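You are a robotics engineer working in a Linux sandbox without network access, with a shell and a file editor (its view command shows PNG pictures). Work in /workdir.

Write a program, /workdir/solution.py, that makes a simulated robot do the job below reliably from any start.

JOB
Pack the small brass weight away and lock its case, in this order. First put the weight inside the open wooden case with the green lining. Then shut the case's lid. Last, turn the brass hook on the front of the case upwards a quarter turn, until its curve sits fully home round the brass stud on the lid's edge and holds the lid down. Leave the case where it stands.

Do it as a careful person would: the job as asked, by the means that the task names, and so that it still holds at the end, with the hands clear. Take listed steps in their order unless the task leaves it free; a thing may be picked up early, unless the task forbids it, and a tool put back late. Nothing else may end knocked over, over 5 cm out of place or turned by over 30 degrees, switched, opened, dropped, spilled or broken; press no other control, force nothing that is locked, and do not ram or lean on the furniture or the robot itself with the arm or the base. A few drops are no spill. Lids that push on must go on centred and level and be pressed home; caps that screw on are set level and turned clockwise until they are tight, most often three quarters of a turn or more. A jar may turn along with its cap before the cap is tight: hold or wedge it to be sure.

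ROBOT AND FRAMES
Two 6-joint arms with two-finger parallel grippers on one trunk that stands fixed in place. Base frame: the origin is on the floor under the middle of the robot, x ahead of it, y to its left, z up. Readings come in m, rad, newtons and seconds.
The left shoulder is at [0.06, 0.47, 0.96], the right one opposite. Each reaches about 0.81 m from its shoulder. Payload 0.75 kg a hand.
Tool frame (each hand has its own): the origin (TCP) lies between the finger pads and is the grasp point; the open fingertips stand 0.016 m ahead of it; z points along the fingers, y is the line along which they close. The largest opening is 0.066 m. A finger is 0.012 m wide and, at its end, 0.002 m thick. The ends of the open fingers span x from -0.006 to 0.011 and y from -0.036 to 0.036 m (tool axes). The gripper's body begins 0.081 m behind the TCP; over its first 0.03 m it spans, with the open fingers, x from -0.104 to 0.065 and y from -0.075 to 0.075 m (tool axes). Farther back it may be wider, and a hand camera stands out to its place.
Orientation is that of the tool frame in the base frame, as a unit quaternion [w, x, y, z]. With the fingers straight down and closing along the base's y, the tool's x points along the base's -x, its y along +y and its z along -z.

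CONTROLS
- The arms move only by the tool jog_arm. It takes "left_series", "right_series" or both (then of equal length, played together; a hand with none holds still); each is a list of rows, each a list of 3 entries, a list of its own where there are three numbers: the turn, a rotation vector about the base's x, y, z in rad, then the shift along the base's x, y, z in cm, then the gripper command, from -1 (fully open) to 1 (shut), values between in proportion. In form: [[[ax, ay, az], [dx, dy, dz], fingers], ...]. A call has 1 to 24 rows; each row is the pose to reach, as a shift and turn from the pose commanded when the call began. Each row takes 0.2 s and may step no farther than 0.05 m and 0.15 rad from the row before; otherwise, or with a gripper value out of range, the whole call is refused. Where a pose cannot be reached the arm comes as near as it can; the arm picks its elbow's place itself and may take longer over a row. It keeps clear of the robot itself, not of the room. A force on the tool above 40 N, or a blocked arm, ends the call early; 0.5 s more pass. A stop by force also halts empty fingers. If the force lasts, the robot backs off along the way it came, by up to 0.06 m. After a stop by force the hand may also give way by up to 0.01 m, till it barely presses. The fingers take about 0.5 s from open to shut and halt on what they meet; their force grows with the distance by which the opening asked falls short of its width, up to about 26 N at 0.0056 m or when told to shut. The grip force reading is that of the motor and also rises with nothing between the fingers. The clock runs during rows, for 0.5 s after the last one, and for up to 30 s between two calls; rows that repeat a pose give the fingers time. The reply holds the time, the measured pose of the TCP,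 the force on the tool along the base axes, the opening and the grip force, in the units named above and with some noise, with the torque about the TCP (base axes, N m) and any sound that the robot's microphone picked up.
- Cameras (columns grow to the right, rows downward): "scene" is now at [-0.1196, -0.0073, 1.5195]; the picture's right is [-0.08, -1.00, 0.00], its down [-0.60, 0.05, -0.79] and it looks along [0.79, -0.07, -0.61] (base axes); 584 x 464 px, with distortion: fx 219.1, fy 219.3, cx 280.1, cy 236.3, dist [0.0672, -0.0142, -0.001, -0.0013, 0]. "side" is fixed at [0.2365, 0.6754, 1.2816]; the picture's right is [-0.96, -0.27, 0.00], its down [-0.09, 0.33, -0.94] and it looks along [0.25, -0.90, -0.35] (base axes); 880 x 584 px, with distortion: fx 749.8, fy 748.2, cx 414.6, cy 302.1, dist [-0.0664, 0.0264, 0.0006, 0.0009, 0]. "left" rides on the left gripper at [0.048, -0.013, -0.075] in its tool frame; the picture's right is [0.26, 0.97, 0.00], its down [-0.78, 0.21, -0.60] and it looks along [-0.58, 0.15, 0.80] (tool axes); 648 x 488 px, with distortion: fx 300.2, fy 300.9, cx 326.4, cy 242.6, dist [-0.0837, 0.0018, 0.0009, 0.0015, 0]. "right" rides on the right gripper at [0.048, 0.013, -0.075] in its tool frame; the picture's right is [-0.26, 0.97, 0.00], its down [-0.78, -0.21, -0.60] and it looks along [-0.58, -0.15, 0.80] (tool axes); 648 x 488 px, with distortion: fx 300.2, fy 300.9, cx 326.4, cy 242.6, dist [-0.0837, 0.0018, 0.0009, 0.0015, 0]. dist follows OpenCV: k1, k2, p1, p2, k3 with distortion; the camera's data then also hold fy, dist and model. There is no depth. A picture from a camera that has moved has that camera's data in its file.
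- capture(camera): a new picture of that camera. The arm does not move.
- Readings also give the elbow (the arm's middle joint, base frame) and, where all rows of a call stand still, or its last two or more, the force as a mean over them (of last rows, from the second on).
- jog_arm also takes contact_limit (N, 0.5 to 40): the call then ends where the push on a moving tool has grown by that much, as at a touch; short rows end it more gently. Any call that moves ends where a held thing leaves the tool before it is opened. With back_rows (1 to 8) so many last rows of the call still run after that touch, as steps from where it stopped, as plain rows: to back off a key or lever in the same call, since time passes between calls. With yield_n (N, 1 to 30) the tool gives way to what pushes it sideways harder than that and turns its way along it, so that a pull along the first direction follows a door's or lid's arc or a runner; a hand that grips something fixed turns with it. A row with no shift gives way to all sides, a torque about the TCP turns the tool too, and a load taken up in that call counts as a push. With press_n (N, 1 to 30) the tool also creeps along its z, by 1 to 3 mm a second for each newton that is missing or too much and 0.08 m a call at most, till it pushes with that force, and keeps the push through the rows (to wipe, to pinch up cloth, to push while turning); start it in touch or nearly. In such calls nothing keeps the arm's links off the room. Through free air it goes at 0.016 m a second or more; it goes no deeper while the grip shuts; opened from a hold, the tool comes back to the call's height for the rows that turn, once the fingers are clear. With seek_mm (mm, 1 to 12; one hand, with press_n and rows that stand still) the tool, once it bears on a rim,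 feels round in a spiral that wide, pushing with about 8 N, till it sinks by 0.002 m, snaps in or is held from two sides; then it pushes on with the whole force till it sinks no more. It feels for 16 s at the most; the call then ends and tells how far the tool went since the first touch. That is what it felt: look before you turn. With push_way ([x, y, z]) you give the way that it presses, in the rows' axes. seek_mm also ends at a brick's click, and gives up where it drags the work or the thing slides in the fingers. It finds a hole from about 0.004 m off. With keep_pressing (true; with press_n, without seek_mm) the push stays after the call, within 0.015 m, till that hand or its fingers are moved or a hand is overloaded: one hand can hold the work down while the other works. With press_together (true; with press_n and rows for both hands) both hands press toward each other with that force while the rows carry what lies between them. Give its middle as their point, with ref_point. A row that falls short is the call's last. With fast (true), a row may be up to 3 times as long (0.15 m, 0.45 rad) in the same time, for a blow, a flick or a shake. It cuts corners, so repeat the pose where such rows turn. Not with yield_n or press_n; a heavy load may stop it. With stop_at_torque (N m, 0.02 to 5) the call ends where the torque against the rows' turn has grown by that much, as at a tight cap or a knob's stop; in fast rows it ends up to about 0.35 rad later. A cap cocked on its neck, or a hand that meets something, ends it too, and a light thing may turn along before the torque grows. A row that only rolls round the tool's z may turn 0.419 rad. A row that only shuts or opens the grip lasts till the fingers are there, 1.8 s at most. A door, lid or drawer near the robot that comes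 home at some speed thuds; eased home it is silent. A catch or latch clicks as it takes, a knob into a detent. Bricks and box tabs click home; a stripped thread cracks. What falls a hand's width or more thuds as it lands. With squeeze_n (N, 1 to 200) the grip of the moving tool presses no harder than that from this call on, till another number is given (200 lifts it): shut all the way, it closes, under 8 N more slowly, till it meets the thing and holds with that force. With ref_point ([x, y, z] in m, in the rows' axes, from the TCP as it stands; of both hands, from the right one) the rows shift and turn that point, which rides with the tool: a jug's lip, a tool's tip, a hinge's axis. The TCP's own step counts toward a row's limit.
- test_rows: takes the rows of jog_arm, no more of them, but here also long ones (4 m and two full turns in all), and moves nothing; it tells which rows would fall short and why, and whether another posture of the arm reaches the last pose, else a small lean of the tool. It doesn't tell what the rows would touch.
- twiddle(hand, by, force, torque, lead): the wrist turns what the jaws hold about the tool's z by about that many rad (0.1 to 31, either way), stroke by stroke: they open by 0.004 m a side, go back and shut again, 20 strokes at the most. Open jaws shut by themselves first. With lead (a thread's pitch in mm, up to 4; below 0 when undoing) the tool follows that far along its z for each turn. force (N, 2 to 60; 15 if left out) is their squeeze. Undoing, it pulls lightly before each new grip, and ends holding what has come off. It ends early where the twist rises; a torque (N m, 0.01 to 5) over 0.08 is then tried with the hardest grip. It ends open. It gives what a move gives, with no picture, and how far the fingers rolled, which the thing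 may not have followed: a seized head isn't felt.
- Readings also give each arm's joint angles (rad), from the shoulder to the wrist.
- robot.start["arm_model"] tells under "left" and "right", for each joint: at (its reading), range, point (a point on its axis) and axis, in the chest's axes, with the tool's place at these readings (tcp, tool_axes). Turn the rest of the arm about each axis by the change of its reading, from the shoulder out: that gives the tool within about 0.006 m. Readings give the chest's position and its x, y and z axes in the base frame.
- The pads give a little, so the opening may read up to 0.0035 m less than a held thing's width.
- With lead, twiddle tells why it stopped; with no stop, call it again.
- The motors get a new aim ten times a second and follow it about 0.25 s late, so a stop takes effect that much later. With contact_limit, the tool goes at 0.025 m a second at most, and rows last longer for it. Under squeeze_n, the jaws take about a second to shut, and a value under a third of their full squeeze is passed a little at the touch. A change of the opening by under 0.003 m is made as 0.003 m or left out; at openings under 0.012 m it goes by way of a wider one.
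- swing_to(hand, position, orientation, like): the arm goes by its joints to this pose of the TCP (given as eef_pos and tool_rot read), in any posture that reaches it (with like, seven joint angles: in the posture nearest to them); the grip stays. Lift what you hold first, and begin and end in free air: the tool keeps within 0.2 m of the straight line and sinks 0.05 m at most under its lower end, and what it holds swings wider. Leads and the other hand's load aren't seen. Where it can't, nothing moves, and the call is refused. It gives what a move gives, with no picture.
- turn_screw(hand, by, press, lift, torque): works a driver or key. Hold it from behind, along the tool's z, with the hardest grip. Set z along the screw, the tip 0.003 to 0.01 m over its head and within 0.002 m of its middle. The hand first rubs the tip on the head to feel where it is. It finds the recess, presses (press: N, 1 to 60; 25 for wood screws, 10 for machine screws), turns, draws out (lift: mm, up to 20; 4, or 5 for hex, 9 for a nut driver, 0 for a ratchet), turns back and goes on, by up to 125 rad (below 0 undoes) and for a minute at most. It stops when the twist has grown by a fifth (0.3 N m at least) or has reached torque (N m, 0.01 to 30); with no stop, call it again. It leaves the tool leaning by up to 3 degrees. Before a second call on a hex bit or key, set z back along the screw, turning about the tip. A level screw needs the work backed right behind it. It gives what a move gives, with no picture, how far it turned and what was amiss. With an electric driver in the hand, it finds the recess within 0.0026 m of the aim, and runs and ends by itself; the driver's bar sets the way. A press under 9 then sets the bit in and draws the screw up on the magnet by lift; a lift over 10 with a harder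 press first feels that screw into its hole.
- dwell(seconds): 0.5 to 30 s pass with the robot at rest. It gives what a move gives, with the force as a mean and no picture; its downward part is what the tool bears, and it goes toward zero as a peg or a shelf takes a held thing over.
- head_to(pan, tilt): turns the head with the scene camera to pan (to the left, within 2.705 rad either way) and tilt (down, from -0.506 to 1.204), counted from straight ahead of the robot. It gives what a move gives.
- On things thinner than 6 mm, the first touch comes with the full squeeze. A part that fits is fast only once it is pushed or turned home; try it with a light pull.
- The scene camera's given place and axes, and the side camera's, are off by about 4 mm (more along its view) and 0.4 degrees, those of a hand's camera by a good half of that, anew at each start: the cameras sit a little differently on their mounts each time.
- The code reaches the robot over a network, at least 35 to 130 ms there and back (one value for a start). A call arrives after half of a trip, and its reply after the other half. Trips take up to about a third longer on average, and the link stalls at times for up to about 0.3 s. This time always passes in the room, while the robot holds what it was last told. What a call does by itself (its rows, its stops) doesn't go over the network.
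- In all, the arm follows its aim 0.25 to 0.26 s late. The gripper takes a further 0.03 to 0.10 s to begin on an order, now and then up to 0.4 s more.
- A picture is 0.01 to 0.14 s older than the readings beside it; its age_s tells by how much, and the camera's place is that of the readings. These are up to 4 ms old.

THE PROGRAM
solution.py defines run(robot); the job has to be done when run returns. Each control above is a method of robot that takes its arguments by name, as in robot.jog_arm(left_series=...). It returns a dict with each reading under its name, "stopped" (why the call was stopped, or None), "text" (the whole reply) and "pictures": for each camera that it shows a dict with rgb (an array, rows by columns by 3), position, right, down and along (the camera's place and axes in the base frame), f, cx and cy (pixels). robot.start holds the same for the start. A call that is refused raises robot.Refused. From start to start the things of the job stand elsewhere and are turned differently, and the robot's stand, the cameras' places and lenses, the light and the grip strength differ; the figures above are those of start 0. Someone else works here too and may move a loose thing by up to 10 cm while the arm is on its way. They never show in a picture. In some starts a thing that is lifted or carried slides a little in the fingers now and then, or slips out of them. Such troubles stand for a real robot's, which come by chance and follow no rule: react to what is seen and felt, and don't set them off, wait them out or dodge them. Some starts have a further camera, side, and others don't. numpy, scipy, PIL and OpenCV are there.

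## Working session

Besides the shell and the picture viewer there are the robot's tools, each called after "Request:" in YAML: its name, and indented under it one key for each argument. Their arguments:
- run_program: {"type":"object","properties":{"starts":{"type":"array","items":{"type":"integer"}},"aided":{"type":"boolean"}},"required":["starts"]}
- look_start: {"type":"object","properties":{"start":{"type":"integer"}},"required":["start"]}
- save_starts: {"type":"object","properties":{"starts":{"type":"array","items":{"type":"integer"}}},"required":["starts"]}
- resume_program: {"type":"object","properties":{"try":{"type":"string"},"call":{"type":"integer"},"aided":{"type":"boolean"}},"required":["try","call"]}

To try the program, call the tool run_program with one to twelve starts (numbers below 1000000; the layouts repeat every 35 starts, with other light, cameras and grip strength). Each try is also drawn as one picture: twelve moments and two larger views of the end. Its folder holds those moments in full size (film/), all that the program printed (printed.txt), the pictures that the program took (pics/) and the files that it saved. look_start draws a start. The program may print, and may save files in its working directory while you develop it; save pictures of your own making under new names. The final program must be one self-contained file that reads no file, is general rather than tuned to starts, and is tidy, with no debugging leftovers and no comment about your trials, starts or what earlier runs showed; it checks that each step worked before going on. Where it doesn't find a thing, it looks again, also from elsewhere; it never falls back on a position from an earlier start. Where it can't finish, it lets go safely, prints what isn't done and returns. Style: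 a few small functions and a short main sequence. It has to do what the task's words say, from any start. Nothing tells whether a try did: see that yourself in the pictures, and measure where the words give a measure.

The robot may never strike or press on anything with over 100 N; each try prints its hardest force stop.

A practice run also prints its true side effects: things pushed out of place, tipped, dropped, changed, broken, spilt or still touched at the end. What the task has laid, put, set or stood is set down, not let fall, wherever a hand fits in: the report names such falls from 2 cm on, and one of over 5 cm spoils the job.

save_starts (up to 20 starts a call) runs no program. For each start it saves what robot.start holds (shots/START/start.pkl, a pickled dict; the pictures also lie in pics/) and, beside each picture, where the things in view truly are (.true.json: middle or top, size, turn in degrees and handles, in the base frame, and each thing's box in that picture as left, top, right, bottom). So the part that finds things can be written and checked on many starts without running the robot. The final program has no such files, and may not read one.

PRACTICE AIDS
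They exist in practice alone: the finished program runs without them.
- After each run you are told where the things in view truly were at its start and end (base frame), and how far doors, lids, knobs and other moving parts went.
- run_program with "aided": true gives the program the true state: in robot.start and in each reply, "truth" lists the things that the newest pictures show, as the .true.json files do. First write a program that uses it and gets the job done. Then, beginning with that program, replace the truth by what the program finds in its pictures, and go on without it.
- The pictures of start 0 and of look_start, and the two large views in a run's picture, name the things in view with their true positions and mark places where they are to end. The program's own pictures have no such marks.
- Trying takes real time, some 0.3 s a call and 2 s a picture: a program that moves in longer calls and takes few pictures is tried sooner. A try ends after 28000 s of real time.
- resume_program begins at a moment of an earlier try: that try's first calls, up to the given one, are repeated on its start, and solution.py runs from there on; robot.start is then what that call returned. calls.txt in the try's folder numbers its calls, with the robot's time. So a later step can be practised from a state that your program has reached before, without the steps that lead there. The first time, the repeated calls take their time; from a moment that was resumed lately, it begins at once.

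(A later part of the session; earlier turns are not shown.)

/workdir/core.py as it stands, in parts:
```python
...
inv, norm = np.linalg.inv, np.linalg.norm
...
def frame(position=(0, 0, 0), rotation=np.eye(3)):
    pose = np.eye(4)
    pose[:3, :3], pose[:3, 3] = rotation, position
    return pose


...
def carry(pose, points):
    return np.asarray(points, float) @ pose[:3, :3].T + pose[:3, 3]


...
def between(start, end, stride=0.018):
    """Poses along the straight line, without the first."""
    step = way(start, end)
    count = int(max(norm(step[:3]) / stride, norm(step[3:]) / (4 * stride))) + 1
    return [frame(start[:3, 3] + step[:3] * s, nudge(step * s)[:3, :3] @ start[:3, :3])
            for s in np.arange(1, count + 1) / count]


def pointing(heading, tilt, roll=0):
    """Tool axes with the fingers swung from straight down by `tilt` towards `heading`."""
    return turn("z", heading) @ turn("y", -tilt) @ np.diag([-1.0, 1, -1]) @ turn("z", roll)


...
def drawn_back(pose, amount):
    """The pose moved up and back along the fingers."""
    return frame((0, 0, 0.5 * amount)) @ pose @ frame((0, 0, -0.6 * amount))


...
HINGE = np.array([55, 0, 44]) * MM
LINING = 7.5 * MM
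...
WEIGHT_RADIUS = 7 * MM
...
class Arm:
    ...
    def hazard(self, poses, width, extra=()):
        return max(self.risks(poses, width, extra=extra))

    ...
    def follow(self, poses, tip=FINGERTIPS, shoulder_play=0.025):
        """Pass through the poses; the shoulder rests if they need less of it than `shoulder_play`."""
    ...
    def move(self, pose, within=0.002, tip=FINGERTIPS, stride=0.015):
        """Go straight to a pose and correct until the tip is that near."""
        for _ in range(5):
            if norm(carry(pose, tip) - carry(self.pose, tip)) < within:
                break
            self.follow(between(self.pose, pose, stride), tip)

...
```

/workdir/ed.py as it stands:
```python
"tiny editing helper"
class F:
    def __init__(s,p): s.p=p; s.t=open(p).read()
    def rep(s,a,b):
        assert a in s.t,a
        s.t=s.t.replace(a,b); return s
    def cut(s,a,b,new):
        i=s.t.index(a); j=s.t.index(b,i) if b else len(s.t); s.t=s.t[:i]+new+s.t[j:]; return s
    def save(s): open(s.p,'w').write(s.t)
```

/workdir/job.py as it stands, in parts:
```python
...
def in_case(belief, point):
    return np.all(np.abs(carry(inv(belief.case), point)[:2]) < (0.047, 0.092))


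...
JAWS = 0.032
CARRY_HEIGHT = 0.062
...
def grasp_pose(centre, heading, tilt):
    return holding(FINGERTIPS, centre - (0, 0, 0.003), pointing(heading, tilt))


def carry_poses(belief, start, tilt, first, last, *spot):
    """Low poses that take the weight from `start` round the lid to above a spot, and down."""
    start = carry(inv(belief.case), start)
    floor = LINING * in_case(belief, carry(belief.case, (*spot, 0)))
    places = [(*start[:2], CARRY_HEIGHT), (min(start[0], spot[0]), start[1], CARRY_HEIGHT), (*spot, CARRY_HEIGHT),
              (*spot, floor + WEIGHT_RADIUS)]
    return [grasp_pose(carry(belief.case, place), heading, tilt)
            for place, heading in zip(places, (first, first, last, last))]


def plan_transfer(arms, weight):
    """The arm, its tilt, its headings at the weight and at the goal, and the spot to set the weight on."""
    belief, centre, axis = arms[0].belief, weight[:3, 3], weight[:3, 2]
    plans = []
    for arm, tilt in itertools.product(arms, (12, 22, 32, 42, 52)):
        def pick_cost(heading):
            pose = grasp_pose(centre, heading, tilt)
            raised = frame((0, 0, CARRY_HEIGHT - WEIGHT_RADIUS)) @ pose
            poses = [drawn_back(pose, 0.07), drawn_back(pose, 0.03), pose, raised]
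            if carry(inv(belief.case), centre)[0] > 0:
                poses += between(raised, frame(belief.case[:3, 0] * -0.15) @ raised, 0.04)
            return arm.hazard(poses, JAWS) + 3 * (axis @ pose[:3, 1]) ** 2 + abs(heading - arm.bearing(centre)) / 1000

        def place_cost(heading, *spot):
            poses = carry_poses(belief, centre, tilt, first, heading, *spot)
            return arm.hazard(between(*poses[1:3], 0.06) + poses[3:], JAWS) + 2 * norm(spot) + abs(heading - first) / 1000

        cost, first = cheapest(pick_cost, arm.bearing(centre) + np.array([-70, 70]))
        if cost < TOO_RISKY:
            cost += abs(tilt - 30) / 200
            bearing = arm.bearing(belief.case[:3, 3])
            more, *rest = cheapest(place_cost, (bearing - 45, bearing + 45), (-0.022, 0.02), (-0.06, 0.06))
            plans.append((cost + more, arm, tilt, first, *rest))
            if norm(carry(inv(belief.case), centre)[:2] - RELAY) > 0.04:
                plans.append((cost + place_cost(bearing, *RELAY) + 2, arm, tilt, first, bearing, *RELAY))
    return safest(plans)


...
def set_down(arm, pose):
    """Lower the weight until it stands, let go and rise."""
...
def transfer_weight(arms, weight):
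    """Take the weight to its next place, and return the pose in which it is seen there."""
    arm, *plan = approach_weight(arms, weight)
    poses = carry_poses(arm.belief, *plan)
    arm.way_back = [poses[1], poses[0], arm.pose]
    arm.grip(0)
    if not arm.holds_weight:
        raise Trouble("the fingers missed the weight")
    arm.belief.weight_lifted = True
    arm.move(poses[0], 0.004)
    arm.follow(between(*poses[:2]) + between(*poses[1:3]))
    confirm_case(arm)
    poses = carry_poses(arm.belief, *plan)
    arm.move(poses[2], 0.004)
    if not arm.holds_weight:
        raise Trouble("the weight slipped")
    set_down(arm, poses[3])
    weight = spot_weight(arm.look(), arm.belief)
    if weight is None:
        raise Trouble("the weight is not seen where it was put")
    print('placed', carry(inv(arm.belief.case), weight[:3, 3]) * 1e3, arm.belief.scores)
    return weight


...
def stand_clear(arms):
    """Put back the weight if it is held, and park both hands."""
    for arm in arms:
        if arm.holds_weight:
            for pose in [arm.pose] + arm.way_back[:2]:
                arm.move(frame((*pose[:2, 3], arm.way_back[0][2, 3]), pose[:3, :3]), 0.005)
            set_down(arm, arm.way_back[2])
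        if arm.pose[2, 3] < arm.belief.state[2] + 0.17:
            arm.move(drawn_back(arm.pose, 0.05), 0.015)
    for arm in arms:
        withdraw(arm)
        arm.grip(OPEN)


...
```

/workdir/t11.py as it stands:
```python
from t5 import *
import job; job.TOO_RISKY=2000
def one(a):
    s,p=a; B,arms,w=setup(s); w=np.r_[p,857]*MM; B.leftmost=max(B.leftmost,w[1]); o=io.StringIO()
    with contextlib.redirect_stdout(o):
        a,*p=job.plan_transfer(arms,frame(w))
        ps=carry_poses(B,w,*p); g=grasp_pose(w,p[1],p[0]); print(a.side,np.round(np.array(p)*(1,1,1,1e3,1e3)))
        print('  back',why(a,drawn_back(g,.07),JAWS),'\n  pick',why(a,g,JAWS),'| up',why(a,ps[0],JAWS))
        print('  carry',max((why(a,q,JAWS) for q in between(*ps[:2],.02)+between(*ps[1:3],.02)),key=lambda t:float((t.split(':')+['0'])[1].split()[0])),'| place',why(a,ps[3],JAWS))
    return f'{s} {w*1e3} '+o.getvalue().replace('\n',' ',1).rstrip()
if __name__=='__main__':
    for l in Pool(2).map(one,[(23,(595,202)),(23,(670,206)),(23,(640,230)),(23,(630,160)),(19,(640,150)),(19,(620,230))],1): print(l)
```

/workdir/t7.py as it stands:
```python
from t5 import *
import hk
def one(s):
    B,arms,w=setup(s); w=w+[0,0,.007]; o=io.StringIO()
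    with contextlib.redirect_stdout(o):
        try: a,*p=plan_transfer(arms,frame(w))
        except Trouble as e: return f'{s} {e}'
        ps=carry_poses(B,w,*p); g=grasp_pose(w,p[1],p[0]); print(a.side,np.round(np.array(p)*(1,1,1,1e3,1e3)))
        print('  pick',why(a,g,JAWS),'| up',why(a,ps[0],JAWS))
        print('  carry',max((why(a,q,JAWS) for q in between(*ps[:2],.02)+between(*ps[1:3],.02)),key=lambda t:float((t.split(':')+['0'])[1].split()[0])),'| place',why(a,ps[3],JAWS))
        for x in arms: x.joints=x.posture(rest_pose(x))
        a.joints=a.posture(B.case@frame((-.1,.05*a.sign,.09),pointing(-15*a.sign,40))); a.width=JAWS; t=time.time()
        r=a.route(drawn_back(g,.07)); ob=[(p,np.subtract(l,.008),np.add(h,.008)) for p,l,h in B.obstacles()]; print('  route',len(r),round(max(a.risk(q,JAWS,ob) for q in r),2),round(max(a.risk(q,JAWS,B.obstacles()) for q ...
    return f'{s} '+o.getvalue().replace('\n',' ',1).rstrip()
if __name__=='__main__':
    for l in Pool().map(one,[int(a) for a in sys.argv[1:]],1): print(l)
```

View /workdir/v/a.png

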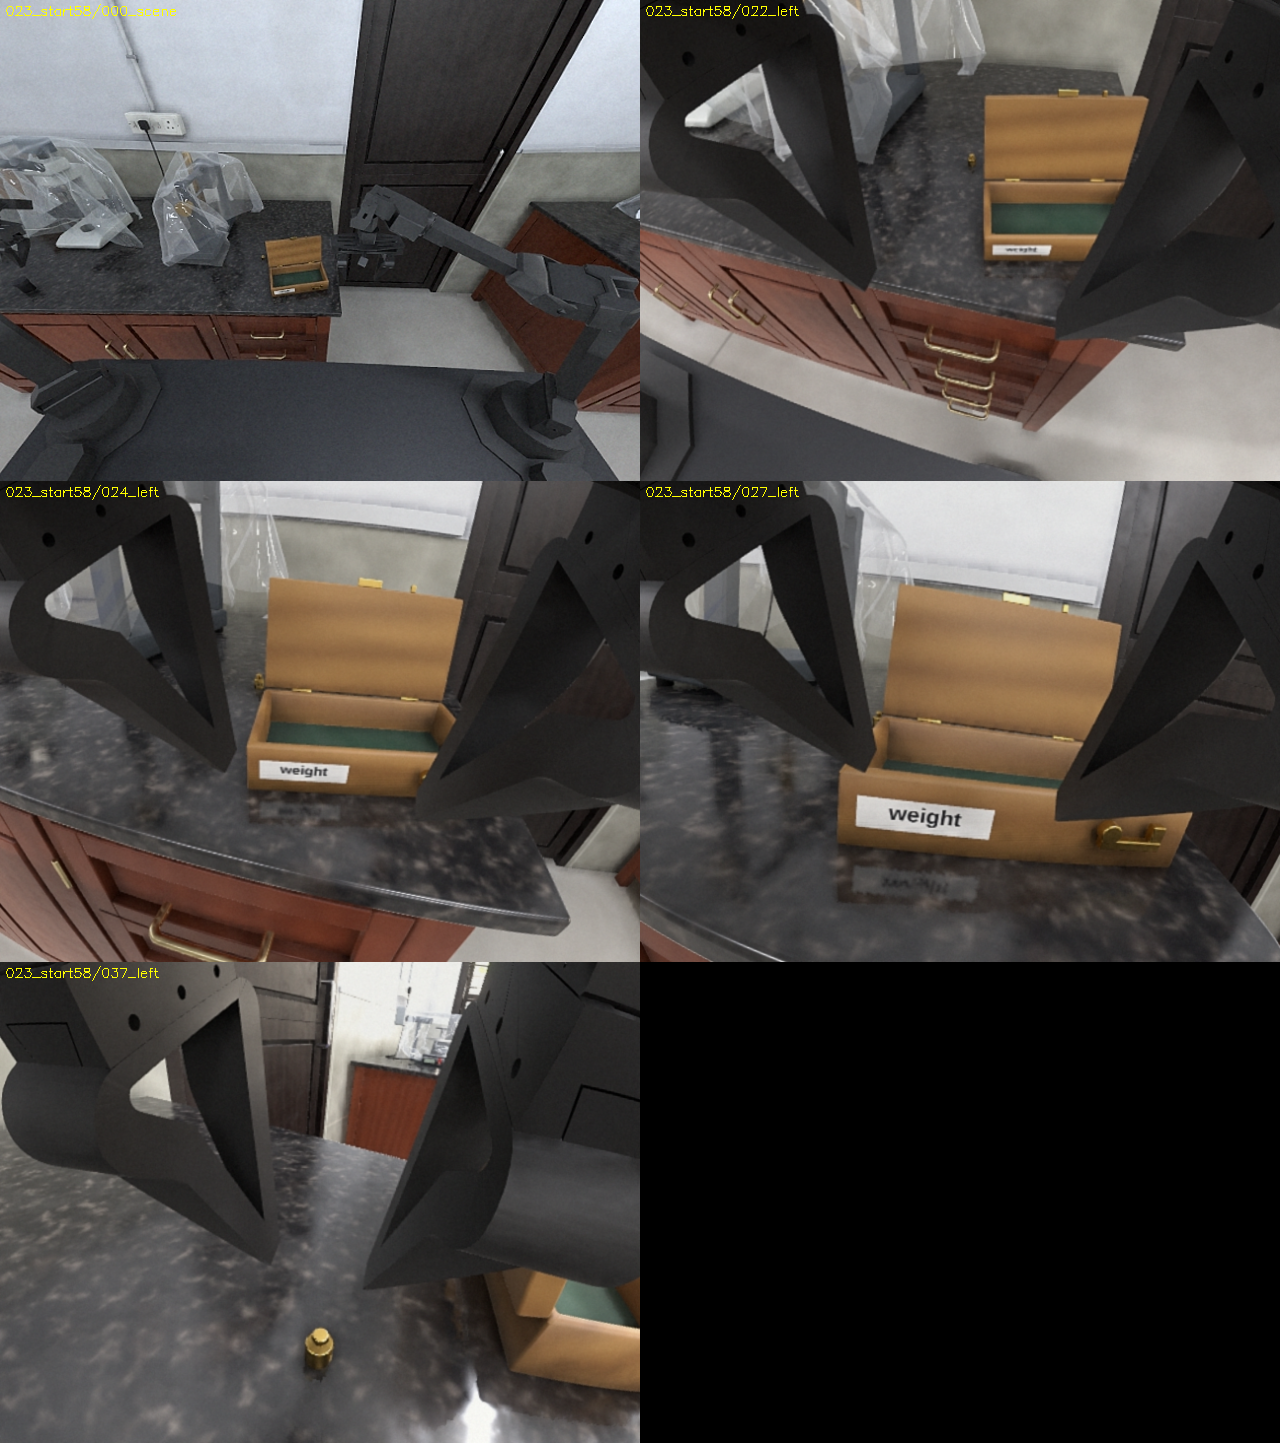

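```bash
cd /workdir && python3 - <<'E'
from ed import F
F('core.py').rep('''def pointing(''','''def through(poses, stride=0.018):
    """Poses along straight lines from each of these to the next."""
    return [pose for ends in zip(poses, poses[1:]) for pose in between(*ends, stride)]


def pointing(''').save()
j=F('job.py')
j.cut('def carry_poses','def plan_transfer','''def carry_poses(belief, start, tilt, first, last, *spot):
    """Low poses that take the weight from `start` up, round the lid, above a spot and down."""
    x, y, _ = carry(inv(belief.case), start)
    aside = np.copysign(max(abs(y), 0.15), y) if x > HINGE[0] else y
    floor = LINING * in_case(belief, carry(belief.case, (*spot, 0)))
    places = [(*place, CARRY_HEIGHT) for place in ((x, y), (x, aside), (min(x, spot[0]), aside), spot)]
    return [grasp_pose(carry(belief.case, place), heading, tilt)
            for place, heading in zip([*places, (*spot, floor + WEIGHT_RADIUS)], [first] * 3 + [last] * 2)]


''')
j.cut('''            raised = frame((0, 0, CARRY''','''            return arm.hazard(poses, JAWS) + 3''','''            away = carry_poses(belief, centre, tilt, heading, heading, 0, 0)[:3]
            poses = [drawn_back(pose, 0.07), drawn_back(pose, 0.03), pose, *through(away, 0.04)]
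''')
j.rep('arm.hazard(between(*poses[1:3], 0.06) + poses[3:], JAWS)','arm.hazard(through(poses[2:], 0.06), JAWS)')
j.rep('arm.way_back = [poses[1], poses[0], arm.pose]','arm.way_back = [*poses[2::-1], arm.pose]')
j.rep('arm.follow(between(*poses[:2]) + between(*poses[1:3]))','arm.follow(through(poses[:4]))')
j.rep('arm.move(poses[2], 0.004)','arm.move(poses[3], 0.004)').rep('set_down(arm, poses[3])','set_down(arm, poses[4])')
j.rep('[arm.pose] + arm.way_back[:2]','[arm.pose] + arm.way_back[:-1]').rep('set_down(arm, arm.way_back[2])','set_down(arm, arm.way_back[-1])')
j.save()
E
sed -i 's/between(\*ps\[:2\],.02)+between(\*ps\[1:3\],.02)/through(ps[:4],.02)/; s/ps\[3\],JAWS/ps[4],JAWS/' t11.py t7.py; sed -i 's/(19,(620,230))\]/(19,(620,230)),(19,(590,199))]/' t11.py;  OMP_NUM_THREADS=1 python3 t11.py 2>&1 | tail -40 | cut -c1-150
```

```text
23 [595. 202. 857.] cost 3.89 left [ 22. -66. -35.   3. -34.]
  back q [ 21  38  57  16  70 -49] n1A:0.6 n0H:0.4 n0F:0.4 n1H:0.2 
  pick q [ 22  44  60  17  60 -51] n0H:0.8 o4H:0.7 o7F:0.4 n1A:0.3 | up q [ 22  42  54  16  69 -48] o4H:0.7 n0H:0.6 n1A:0.3 n0F:0.2
  carry q [ 19  38  61  17  66 -52] n1A:1.3 n0H:0.9 n0F:0.6 n1H:0.6 | place q [49 44 60 -6 55 16] o5F:0.5 o4H:0.5 o0F:0.4
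23 [670. 206. 857.] cost 3.23 left [ 32. -24.  -1.  13.  15.]
  back q [23 40 58  0 50 -1] n0H:0.4 n0F:0.3 
  pick q [23 49 55  1 44 -1] n0H:1.0 o7F:0.4 n0F:0.2 n0A:0.2 | up q [23 46 49  0 53 -1] n0H:0.6 n0F:0.2 elbow:0.2
  carry q [26 24 89 -2 36  4] o4H:2.0 n0H:0.6 n0F:0.5 n1H:0.2 | place q [ 52  37  75 -32  51  68] o5F:0.6 o4H:0.2 o0F:0.1
23 [640. 230. 857.] cost 2.81 left [ 32. -30.  -1.   3.   1.]
  back q [ 20  32  72   7  45 -13] n0H:0.5 n0F:0.4 n1H:0.1 
  pick q [ 21  41  70   8  38 -14] n0H:1.1 o7F:0.4 n0F:0.3 n0A:0.2 | up q [ 21  37  66   7  46 -13] n0H:0.6 n0F:0.3
  carry q [ 23  27  84   6  38 -10] o4H:0.9 n0H:0.6 n0F:0.3 | place q [ 54  39  73 -32  53  69] o5F:0.6 o0F:0.5
23 [630. 160. 857.] cost 4.88 left [ 22. -22.  -2.  -6.  16.]
  back q [30 47 41 -3 70  8] o4H:2.3 elbow:0.8 n0H:0.2 
  pick q [29 54 42 -3 62  8] elbow:0.7 o4H:0.6 o7F:0.4 n0H:0.1 | up q [29 53 33 -3 72  7] elbow:3.6 o4H:1.0 n0H:0.1
  carry q [27 28 78 -2 52  5] o4H:5.9 n0F:0.5 n0H:0.4 n1H:0.1 | place q [ 51  38  70 -20  58  58] o5F:0.5 o4H:0.4 o0F:0.4
19 [640. 150. 857.] cost 7.31 left [ 32. -61. -14.   9.  -4.]
  back q [ 22  46  47  22  63 -45] o4H:4.2 n0H:0.4 n1A:0.3 elbow:0.3 
  pick q [ 23  54  45  23  57 -46] o4H:4.3 o7F:0.4 elbow:0.4 n0H:0.3 | up q [ 23  52  38  21  65 -42] o4H:4.7 elbow:1.4 n0H:0.2 n1A:0.1
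  carry q [ 18  50  42  23  65 -48] n1A:3.2 n0H:0.9 elbow:0.7 n1H:0.4 | place q [ 51  29  90 -31  39  58] o5F:0.6
19 [620. 230. 857.] cost 2.36 left [ 22. -54. -14.  -9.   5.]
  back q [ 18  39  56  14  68 -39] n0H:0.4 n0F:0.4 n1A:0.3 
  pick q [ 19  45  58  14  59 -40] n0H:0.7 o7F:0.4 n0F:0.2 n1A:0.2 | up q [ 19  43  52  13  67 -38] n0H:0.5 n0F:0.2 n1A:0.2 elbow:0.1
  carry q [ 20  30  74  14  57 -40] n0H:0.9 n0F:0.4 n1A:0.1 | place q [ 49  29  87 -17  47  45] o5F:0.5 o4H:0.2
19 [590. 199. 857.] cost 3.08 left [ 22. -78. -14.  -9.   3.]
  back q [ 20  41  51  19  76 -61] n1A:1.3 n0H:0.4 n0F:0.3 n1H:0.2 
  pick q [ 21  47  56  20  66 -63] n0H:0.9 n1A:0.4 o7F:0.4 o4H:0.2 | up q [ 21  44  50  19  74 -60] n0H:0.6 n1A:0.4 elbow:0.2 n0F:0.2
  carry q [ 20  44  51  19  74 -61] n1A:0.9 n0H:0.9 n0F:0.3 n1H:0.2 | place q [ 49  29  87 -17  48  45] o5F:0.5 o4H:0.1 o0F:0.1
```

```bash
cd /workdir && ls && wc -l core.py job.py && cat devsol.py
```

```text
__pycache__
build.py
cal.py
core.py
core_020.py
ctl.py
dev.py
devsol.py
dims.py
droptest.py
ed.py
exp.py
faulttest.py
fing.py
fit0.py
fr.py
good_016.py
hk.py
job.py
job_020.py
job_023.py
kin.py
lay.py
m.py
mkfault.py
mont.py
pics
rd.py
rp.py
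runs
shots
sl.py
sol_a.py
solution.py
start0
summ.py
summ2.py
t1.py
t10.py
t11.py
t2.py
t3.py
t4.py
t5.py
t6.py
t7.py
t8.py
t9.py
tr.py
v
views.pkl
vis.py
z.py
  645 core.py
  474 job.py
 1119 total
import sys; sys.path.insert(0,'/workdir')
from exp import *
import job
def TRUE(arm):
    return ""
    T=truth(arm.robot,'scene',False); g=lambda n,k:T.get(n,{}).get(k)
    return f"hook {g('weight case hook','now')} tilt {g('weight case','tilt')}"
job.TRUE=TRUE
run=logged(job.run)
```

```bash
cd /workdir && cat job.py
```

```text
from core import *
TRUE = lambda arm: ''


# ---------------------------------------------------------------- looking

SEARCH_FROM = (0.5, 0, 0.85)  # straight ahead at the counter's height

# Poses in front of the case for the left hand (the right one mirrors them): place in mm, heading, tilt.
VIEWS = [((-240, 110, 240), -10, 0), ((-160, 60, 130), -15, 25), ((-100, 50, 90), -15, 40)]
SPARE_VIEWS = [((-120, 90, 90), -35, 35), ((-80, 30, 95), -10, 45)]
SEARCH_VIEWS = [((-40, 20, 140), -80, 38), ((-20, 20, 110), -65, 38), ((-130, 170, 170), 0, 15)]


def rest_pose(arm):
    return frame((0.25, 0.3 * arm.sign, 1.1), pointing(-20 * arm.sign, 0))


def find_case(arms):
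    """With the hands out of the way, match the case in the head camera's picture, turning the head if need be."""
    stand_clear(arms)
    robot, belief = arms[0].robot, arms[0].belief
    lids = (belief.lid, 0, 100, 85, 70, 15)
    belief.loosen([0, 1, 3], 0.3)
    for head in (None, (0, 0.8), (0.35, 0.7), (-0.35, 0.7)):
        if head:
            robot.head_to(pan=head[0], tilt=head[1])
        picture = Picture(robot.capture(camera="scene")["pictures"]["scene"])
        for lid in lids:
            belief.expect_lid(lid)
            if belief.fit(picture, "scene", lambda error: picture.pose @ nudge(error), search=200):
                return
    raise Trouble("the case is not to be seen")


def view(arm, place, heading, tilt, **options):
    """Look from a pose in front of the case, or from as near to it as is safe."""
    pose = arm.belief.case @ frame(np.multiply(place, (MM, arm.sign * MM, MM)), pointing(arm.sign * heading, tilt))
    inwards = unit((rest_pose(arm) - pose)[:3, 3] * (1, 1, 0))
    shift = min(np.arange(0, 0.16, 0.03), key=lambda s: arm.hazard([frame(s * inwards) @ pose], OPEN) + s)
    arm.travel(frame(shift * inwards) @ pose, 0.02)
    return arm.look(**options)


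def study_case(arm):
    """Look at the case from far to near, which also shows the errors of the arm and of its camera."""
    withdraw(arm.other)
    pictures = []
    for place in VIEWS + SPARE_VIEWS:
        if place in VIEWS or not (arm.gauged and pictures[-1].matched):
            found = any(picture.matched for picture in pictures)
            pictures.append(view(arm, *place, search=0 if found else 80, gauge=place not in VIEWS[:2]))
    if sum(picture.matched for picture in pictures) < 2:
        raise Trouble(f"the {arm.side} hand does not see the case where it should be")
    return pictures


def in_case(belief, point):
    return np.all(np.abs(carry(inv(belief.case), point)[:2]) < (0.047, 0.092))


def weight_place(picture, belief, pixel):
    """Where the weight's middle is if it shows at this pixel: on the lining, on the counter, or nowhere."""
    to_case = inv(belief.case) @ picture.camera
    eye, ray = to_case[:3, 3], to_case[:3, :3] @ picture.ray(pixel)
    for floor in (LINING, 0):
        point = eye + ray * (floor + WEIGHT_RADIUS - eye[2]) / min(ray[2], -1e-3)
        centre = carry(belief.case, point)
        free = cast(belief.lid, eye, [point - eye])[0] > 0.97
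        if free and in_case(belief, centre) == (floor > 0) and norm(point) < 0.45 and point[0] < 0.3:
            return centre
    return None


def spot_weight(picture, belief):
    """The pose of the brass blob most like the weight, upright or lying, or None."""
    to_camera = inv(picture.camera)
    case, lid = to_camera @ belief.case, to_camera @ belief.case @ lid_pose(belief.lid)
    fittings = [carry(case, corners(*box)) for box in FITTINGS] + [carry(lid, corners(*LID_FITTINGS))]
    floor, mouth = (picture.silhouette([carry(case, corners((-0.045, y, z), (0.045, y + 0.03, z)))
                                        for y in np.arange(-0.09, 0.07, 0.03)]) for z in (LINING, HINGE[2]))
    evidence = picture.brassiness(0.6 - 0.2 * floor * mouth) * (1 - picture.silhouette(fittings))
    blobs = cv2.morphologyEx(np.uint8(evidence > 0), cv2.MORPH_OPEN, np.ones((2, 2)))
    _, _, sizes, pixels = cv2.connectedComponentsWithStats(cv2.morphologyEx(blobs, cv2.MORPH_CLOSE, np.ones((5, 5))))
    found = []
    for area, pixel in zip(sizes[1:, cv2.CC_STAT_AREA], pixels[1:]):
        centre = weight_place(picture, belief, pixel) if area > 25 else None
        if centre is None:
            continue
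        radius = picture.focal[0] * WEIGHT_RADIUS / carry(to_camera, centre)[2]
        if not 1.2 < area / radius ** 2 < 9:
            continue
        for bonus, rotation in [(0.1, np.eye(3))] + [(0, turn("z", a) @ turn("y", 90)) for a in range(0, 360, 20)]:
            mask = picture.silhouette([carry(to_camera @ frame(centre, rotation), part) for part in WEIGHT])
            shift, score = best_shift(evidence, mask, int(radius) + 2)
            place = weight_place(picture, belief, pixel + shift)
            if place is not None and score > 0.3:
                found.append((score * mask.sum() / max(mask.sum(), area) + bonus, frame(place, rotation)))
    belief.scores = sorted(float(round(f[0], 2)) for f in found)[-2:]
    return max(found, key=lambda item: item[0])[1] if found else None


def search_views(arms):
    """Further pictures: along the inside of the case from both ends, and of the counter beside it."""
    for arm, place in itertools.product(arms, SEARCH_VIEWS):
        withdraw(arm.other)
        yield view(arm, *place)


def find_weight(arms, pictures):
    """The weight's pose from the pictures at hand, or else from further ones."""
    belief = arms[0].belief
    for picture in itertools.chain(pictures, search_views(arms)):
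        weight = spot_weight(picture, belief)
        if weight is not None:
            belief.leftmost = max(belief.leftmost, weight[1, 3])
            return weight
    raise Trouble("the weight is not to be seen")


def hook_angle(picture, belief):
    """How far the hook is turned up, in degrees."""
    pivot = inv(picture.camera) @ belief.case @ frame(HOOK_PIVOT)
    evidence, angles = picture.brassiness(), np.arange(-4, 96)
    masks = (picture.silhouette([carry(pivot, STUD)] + [carry(pivot, part @ turn("x", a)) for part in HOOK])
             for a in angles)
    scores = [best_shift(evidence, mask, 6)[1] for mask in masks]
    belief.scores = max(scores)
    if max(scores) < 0.2:
        raise Trouble("the hook is not to be seen")
    return angles[np.argmax(scores)]


def confirm_case(arm):
    """A picture that shows the case where it is believed to be, give or take a nudge."""
    arm.belief.loosen([0, 1, 3], [0.001, 0.001, 0.01])
    picture = arm.look()
    if not picture.matched:
        raise Trouble("the case is not as expected")
    return picture


def face_case(arm):
    """Park the other hand, and get this one's bearings from in front of the case."""
    withdraw(arm.other)
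    arm.grip(OPEN)
    if not view(arm, *VIEWS[1], search=40).matched:
        raise Trouble("the case is not as expected")


def withdraw(arm):
    if norm(way(arm.pose, rest_pose(arm))[:3]) > 0.04:
        arm.travel(rest_pose(arm), 0.03)


# ---------------------------------------------------------------- planning

TOO_RISKY = 10


def cheapest(cost, *bounds):
    """The least cost within the bounds, and the values that give it."""
    found = differential_evolution(lambda values: cost(*values), bounds, seed=0, maxiter=14, popsize=7, polish=False)
    return found.fun, *found.x


def safest(plans):
    """The rest of the plan whose first entry, its cost, is least, provided that it is safe enough."""
    cost, *plan = min(plans, key=lambda plan: plan[0], default=[np.inf])
    if cost > TOO_RISKY:
        raise Trouble("there is no safe way")
    print('cost', round(cost, 2))
    return plan


# ---------------------------------------------------------------- the weight

JAWS = 0.032
CARRY_HEIGHT = 0.062
RELAY = (-0.11, 0.04)  # where the weight is left for the other hand if no hand can take it all the way


def grasp_pose(centre, heading, tilt):
    return holding(FINGERTIPS, centre - (0, 0, 0.003), pointing(heading, tilt))


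def carry_poses(belief, start, tilt, first, last, *spot):
    """Low poses that take the weight from `start` up, round the lid, above a spot and down."""
    x, y, _ = carry(inv(belief.case), start)
    aside = np.copysign(max(abs(y), 0.15), y) if x > HINGE[0] else y
    floor = LINING * in_case(belief, carry(belief.case, (*spot, 0)))
    places = [(*place, CARRY_HEIGHT) for place in ((x, y), (x, aside), (min(x, spot[0]), aside), spot)]
    return [grasp_pose(carry(belief.case, place), heading, tilt)
            for place, heading in zip([*places, (*spot, floor + WEIGHT_RADIUS)], [first] * 3 + [last] * 2)]


def plan_transfer(arms, weight):
    """The arm, its tilt, its headings at the weight and at the goal, and the spot to set the weight on."""
    belief, centre, axis = arms[0].belief, weight[:3, 3], weight[:3, 2]
    plans = []
    for arm, tilt in itertools.product(arms, (12, 22, 32, 42, 52)):
        def pick_cost(heading):
            pose = grasp_pose(centre, heading, tilt)
            away = carry_poses(belief, centre, tilt, heading, heading, 0, 0)[:3]
            poses = [drawn_back(pose, 0.07), drawn_back(pose, 0.03), pose, *through(away, 0.04)]
            return arm.hazard(poses, JAWS) + 3 * (axis @ pose[:3, 1]) ** 2 + abs(heading - arm.bearing(centre)) / 1000

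        def place_cost(heading, *spot):
            poses = carry_poses(belief, centre, tilt, first, heading, *spot)
            return arm.hazard(through(poses[2:], 0.06), JAWS) + 2 * norm(spot) + abs(heading - first) / 1000

        cost, first = cheapest(pick_cost, arm.bearing(centre) + np.array([-70, 70]))
        if cost < TOO_RISKY:
            cost += abs(tilt - 30) / 200
            bearing = arm.bearing(belief.case[:3, 3])
            more, *rest = cheapest(place_cost, (bearing - 45, bearing + 45), (-0.022, 0.02), (-0.06, 0.06))
            plans.append((cost + more, arm, tilt, first, *rest))
            if norm(carry(inv(belief.case), centre)[:2] - RELAY) > 0.04:
                plans.append((cost + place_cost(bearing, *RELAY) + 2, arm, tilt, first, bearing, *RELAY))
    return safest(plans)


def approach_weight(arms, weight):
    """Bring the fingers round the weight, looking all the way. Returns the arm, the weight's place and the plan."""
    for _ in range(4):
        arm, tilt, heading, *rest = plan_transfer(arms, weight)
        print('plan', arm.side, tilt, np.round([heading, rest[0]]), np.array(rest[1:]) * 1e3)
        withdraw(arm.other)
        arm.grip(JAWS)
        arm.travel(drawn_back(grasp_pose(weight[:3, 3], heading, tilt), 0.07))
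        for distance in (0.03, 0):
            planned, weight = weight, spot_weight(arm.look(), arm.belief)
            if weight is None:
                raise Trouble("the weight is gone from its place")
            print('weight', weight[:3, 3] * 1e3, weight[:3, 2], arm.belief.scores)
            if norm(way(planned, weight)[:3]) > 0.02:
                break
            arm.move(drawn_back(grasp_pose(weight[:3, 3], heading, tilt), distance), 0.002, stride=0.008)
        else:
            return arm, weight[:3, 3], tilt, heading, *rest
    raise Trouble("the weight does not stay in its place")


def set_down(arm, pose):
    """Lower the weight until it stands, let go and rise."""
    arm.move(frame((0, 0, 0.008)) @ pose, 0.003, stride=0.01)
    arm.move(pose, stride=0.004)
    arm.shove((0, 0, -0.004))
    arm.belief.weight_lifted = False
    arm.grip(JAWS)
    arm.move(frame((0, 0, 0.05)) @ pose, 0.008, stride=0.01)


def transfer_weight(arms, weight):
    """Take the weight to its next place, and return the pose in which it is seen there."""
    arm, *plan = approach_weight(arms, weight)
    poses = carry_poses(arm.belief, *plan)
    arm.way_back = [*poses[2::-1], arm.pose]
    arm.grip(0)
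    if not arm.holds_weight:
        raise Trouble("the fingers missed the weight")
    arm.belief.weight_lifted = True
    arm.move(poses[0], 0.004)
    arm.follow(through(poses[:4]))
    confirm_case(arm)
    poses = carry_poses(arm.belief, *plan)
    arm.move(poses[3], 0.004)
    if not arm.holds_weight:
        raise Trouble("the weight slipped")
    set_down(arm, poses[4])
    weight = spot_weight(arm.look(), arm.belief)
    if weight is None:
        raise Trouble("the weight is not seen where it was put")
    print('placed', carry(inv(arm.belief.case), weight[:3, 3]) * 1e3, arm.belief.scores)
    return weight


def pack_weight(arms):
    """Put the weight in the case. If it has slipped in, try once to set it down properly."""
    belief = arms[0].belief
    pictures = study_case(arms[1])
    weight = find_weight(arms, study_case(arms[0]) + pictures)
    for _ in range(3):
        if in_case(belief, weight[:3, 3]) and not belief.weight_lifted:
            return
        belief.weight_lifted = False
        weight = transfer_weight(arms, weight)
    raise Trouble("the weight does not get into the case")


# ---------------------------------------------------------------- the lid

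def straddle(arm, start, end, lid, overlap=0.014):
    """The pose with the lid's side edge between the open fingers, the hand turning from `start` to `end`."""
    rotation = nudge(way(frame(rotation=start), frame(rotation=end)) * (100 - lid) / 89)[:3, :3] @ start
    under, over = np.array([(0.005, -arm.sign * OPEN / 2, 0.016), (0.005, arm.sign * OPEN / 2, 0.016)]) \
        @ rotation.T @ turn("y", lid)
    inner = max(arm.sign * under[1], arm.sign * over[1])
    place = (-0.087 - (under[0] + over[0]) / 2, arm.sign * (0.1 - overlap - inner), -0.011 - under[2])
    return arm.belief.case @ frame(carry(lid_pose(lid), place), rotation)


def plan_lid(arms):
    """The arm, and the hand's axes when the lid is open and when it is shut."""
    plans, lids = [], (100, 75, 50, 30, 11)
    for arm in arms:
        def axes(heading, tilt, roll, last_heading, last_tilt):
            return (pointing(-arm.sign * heading, tilt, arm.sign * roll),
                    pointing(-arm.sign * last_heading, last_tilt, arm.sign * 85))

        def cost(*values):
            risks = arm.risks([straddle(arm, *axes(*values), lid) for lid in lids], OPEN, lids)
            return sum(risks) / 2 + norm(np.subtract(values, (60, 75, 0, 55, 45))) / 200

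        least, *values = cheapest(cost, (35, 85), (45, 90), (-25, 15), (25, 75), (30, 58))
        plans.append((least + (arm.side == "left"), arm, *axes(*values)))
    return safest(plans)


def shut_lid(arms):
    """Take the lid's side edge between the open fingers, lower it, and draw the fingers out sideways."""
    belief = arms[0].belief
    if belief.lid < 30:
        return
    arm, start, end = plan_lid(arms)
    print('lid', arm.side, start[:, 2], end[:, 2])
    face_case(arm)
    lid = min(belief.lid, 100)
    arm.travel(frame(belief.case[:3, 0] * -0.01) @ straddle(arm, start, end, lid, -0.045), 0.005)
    arm.look()
    arm.move(straddle(arm, start, end, lid, -0.012), 0.003)
    arm.move(straddle(arm, start, end, lid), 0.003, stride=0.01)
    arm.follow([straddle(arm, start, end, angle) for angle in np.linspace(lid, 20, 20)[1:]])
    arm.move(straddle(arm, start, end, 11), stride=0.005)
    arm.follow([straddle(arm, start, end, 11, overlap) for overlap in np.arange(0.012, -0.02, -0.002)])
    belief.expect_lid(0)
    arm.move(drawn_back(arm.pose, 0.04), 0.01)
    face_case(arm)
    if belief.lid > 30:
        raise Trouble("the lid is not down")


# ---------------------------------------------------------------- the hook

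SHOVEL = np.array([0, OPEN / 2, 0.016])  # the corner of the lower finger's pad that lifts the hook
SWEEP = [(26, -16), (27, -6), (27, 4), (24, 12), (18, 17), (11, 18), (6, 18), (6, 18)]  # mm right of and above the pivot
HOLDING_JAWS = 0.05


def shovel_pose(belief, heading, out, right, up):
    """The hand on its side, with the lower fingertip that many millimetres from the hook's pivot."""
    out += 10 * np.sin(np.radians(max(heading, 0)))
    return belief.case @ holding(SHOVEL, HOOK_PIVOT + np.array([-out, -right, up]) * MM, pointing(heading, 62, -90))


def press_pose(belief, x, y, heading, tilt, above):
    return belief.case @ holding(FINGERTIPS, np.array([x, y, 0.059 + above]), pointing(heading, tilt))


def plan_hook(arms):
    """The arm that turns the hook and its heading, and where and how the other one bears on the lid."""
    belief = arms[0].belief
    plans = []
    for arm in arms:
        def sweep(heading):
            return [shovel_pose(belief, heading, 4, *place) for place in SWEEP[::3]]

        def press_cost(x, y, turned, tilt):
            leverage = max(0.17 / (0.1 - y), 0.11 / (0.065 - x))
            poses = [press_pose(belief, x, y, turned, tilt, above) for above in (0.008, 0.05)]
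            return arm.other.hazard(poses, 0, boxes) + 0.2 * leverage + tilt / 1000

        cost, heading = cheapest(lambda heading: arm.hazard(sweep(heading), OPEN) + (heading / 12) ** 2, (-20, 18))
        if cost < TOO_RISKY:
            boxes = [box for pose in sweep(heading)[::2] for box in hand_boxes(pose, OPEN)]
            more, *press = cheapest(press_cost, (-0.04, 0.03), (-0.083, 0.07), sorted((0, 95 * arm.sign)), (25, 70))
            plans.append((cost + more, arm, heading, press))
    return safest(plans)


def bear_down(arm, press):
    """Press the lid home and keep the case from tipping or sliding."""
    arm.grip(0)
    arm.travel(press_pose(arm.belief, *press, 0.05))
    arm.move(press_pose(arm.belief, *press, 0.004), 0.003, stride=0.008)
    for _ in range(9):
        if arm.force[2] > 24 or norm(arm.force) > 32:
            break
        arm.shove((0, 0, -0.008))
    arm.belief.expect_lid(0)
    print('press', arm.force, carry(inv(arm.belief.case) @ arm.pose, FINGERTIPS) * 1e3)


def sweep_hook(arm, heading):
    """Slide the fingertip under the hook's bar and take it round until it is home."""
    belief = arm.belief
    arm.move(shovel_pose(belief, heading, 14, *SWEEP[0]), tip=SHOVEL)
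    confirm_case(arm)
    arm.move(shovel_pose(belief, heading, 9, *SWEEP[0]), 0.0015, SHOVEL)
    arm.move(shovel_pose(belief, heading, -0.5, *SWEEP[0]), 0.0015, SHOVEL, 0.004)
    for place in SWEEP[1:]:
        pose = shovel_pose(belief, heading, -0.5, *place)
        arm.follow(between(arm.pose, pose, 0.004), SHOVEL, shoulder_play=0.1)
        print('sweep', place, TRUE(arm), (carry(inv(belief.case) @ arm.pose, SHOVEL) - HOOK_PIVOT) * 1e3 * (-1, -1, 1), arm.force)
    arm.move(shovel_pose(belief, heading, 15, 16, 18), 0.005, SHOVEL, 0.008)


def is_locked(arm, least_angle):
    """Whether a picture shows the hook turned up that far, with the lid shut."""
    angle = hook_angle(confirm_case(arm), arm.belief)
    print('angle', angle, round(arm.belief.scores, 2), round(arm.belief.lid, 1))
    if arm.belief.lid > 3.5:
        raise Trouble("the lid is not shut")
    return angle >= least_angle


def turn_hook(arms):
    """One hand holds the lid down while the other turns the stiff hook."""
    belief = arms[0].belief
    arm, heading, press = plan_hook(arms)
    print('hook', arm.side, round(heading), np.array(press) * (1e3, 1e3, 1, 1))
    face_case(arm)
    arm.travel(shovel_pose(belief, heading, 45, 20, 5))
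    confirm_case(arm)
    bear_down(arm.other, press)
    for _ in range(2):
        if is_locked(arm, 88):
            break
        sweep_hook(arm, heading)
        arm.move(shovel_pose(belief, heading, 35, 15, 5), 0.005)
    arm.other.move(press_pose(belief, *press, 0.05), 0.01)
    withdraw(arm.other)
    if not is_locked(arm, 85):
        raise Trouble("the hook is not home")


# ---------------------------------------------------------------- the job

def stand_clear(arms):
    """Put back the weight if it is held, and park both hands."""
    for arm in arms:
        if arm.holds_weight:
            for pose in [arm.pose] + arm.way_back[:-1]:
                arm.move(frame((*pose[:2, 3], arm.way_back[0][2, 3]), pose[:3, :3]), 0.005)
            set_down(arm, arm.way_back[-1])
        if arm.pose[2, 3] < arm.belief.state[2] + 0.17:
            arm.move(drawn_back(arm.pose, 0.05), 0.015)
    for arm in arms:
        withdraw(arm)
        arm.grip(OPEN)


def persist(step, arms):
    """Try a step until it works, standing clear and looking afresh after each trouble."""
    for attempt in range(5):
        try:
            if attempt:
                find_case(arms)
            step(arms)
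            return True
        except (Trouble, arms[0].robot.Refused) as trouble:
            print(f"{step.__name__}: {trouble}")
    return False


def run(robot):
    belief = Belief(SEARCH_FROM)
    left, right = arms = [Arm(robot, side, belief) for side in ("left", "right")]
    left.other, right.other = right, left
    to_do = [find_case, pack_weight, shut_lid, turn_hook]
    while to_do and persist(to_do[0], arms):
        to_do.pop(0)
    persist(stand_clear, arms)
    print("Not done: " + ", ".join(step.__name__ for step in to_do) if to_do else "Done.")
```

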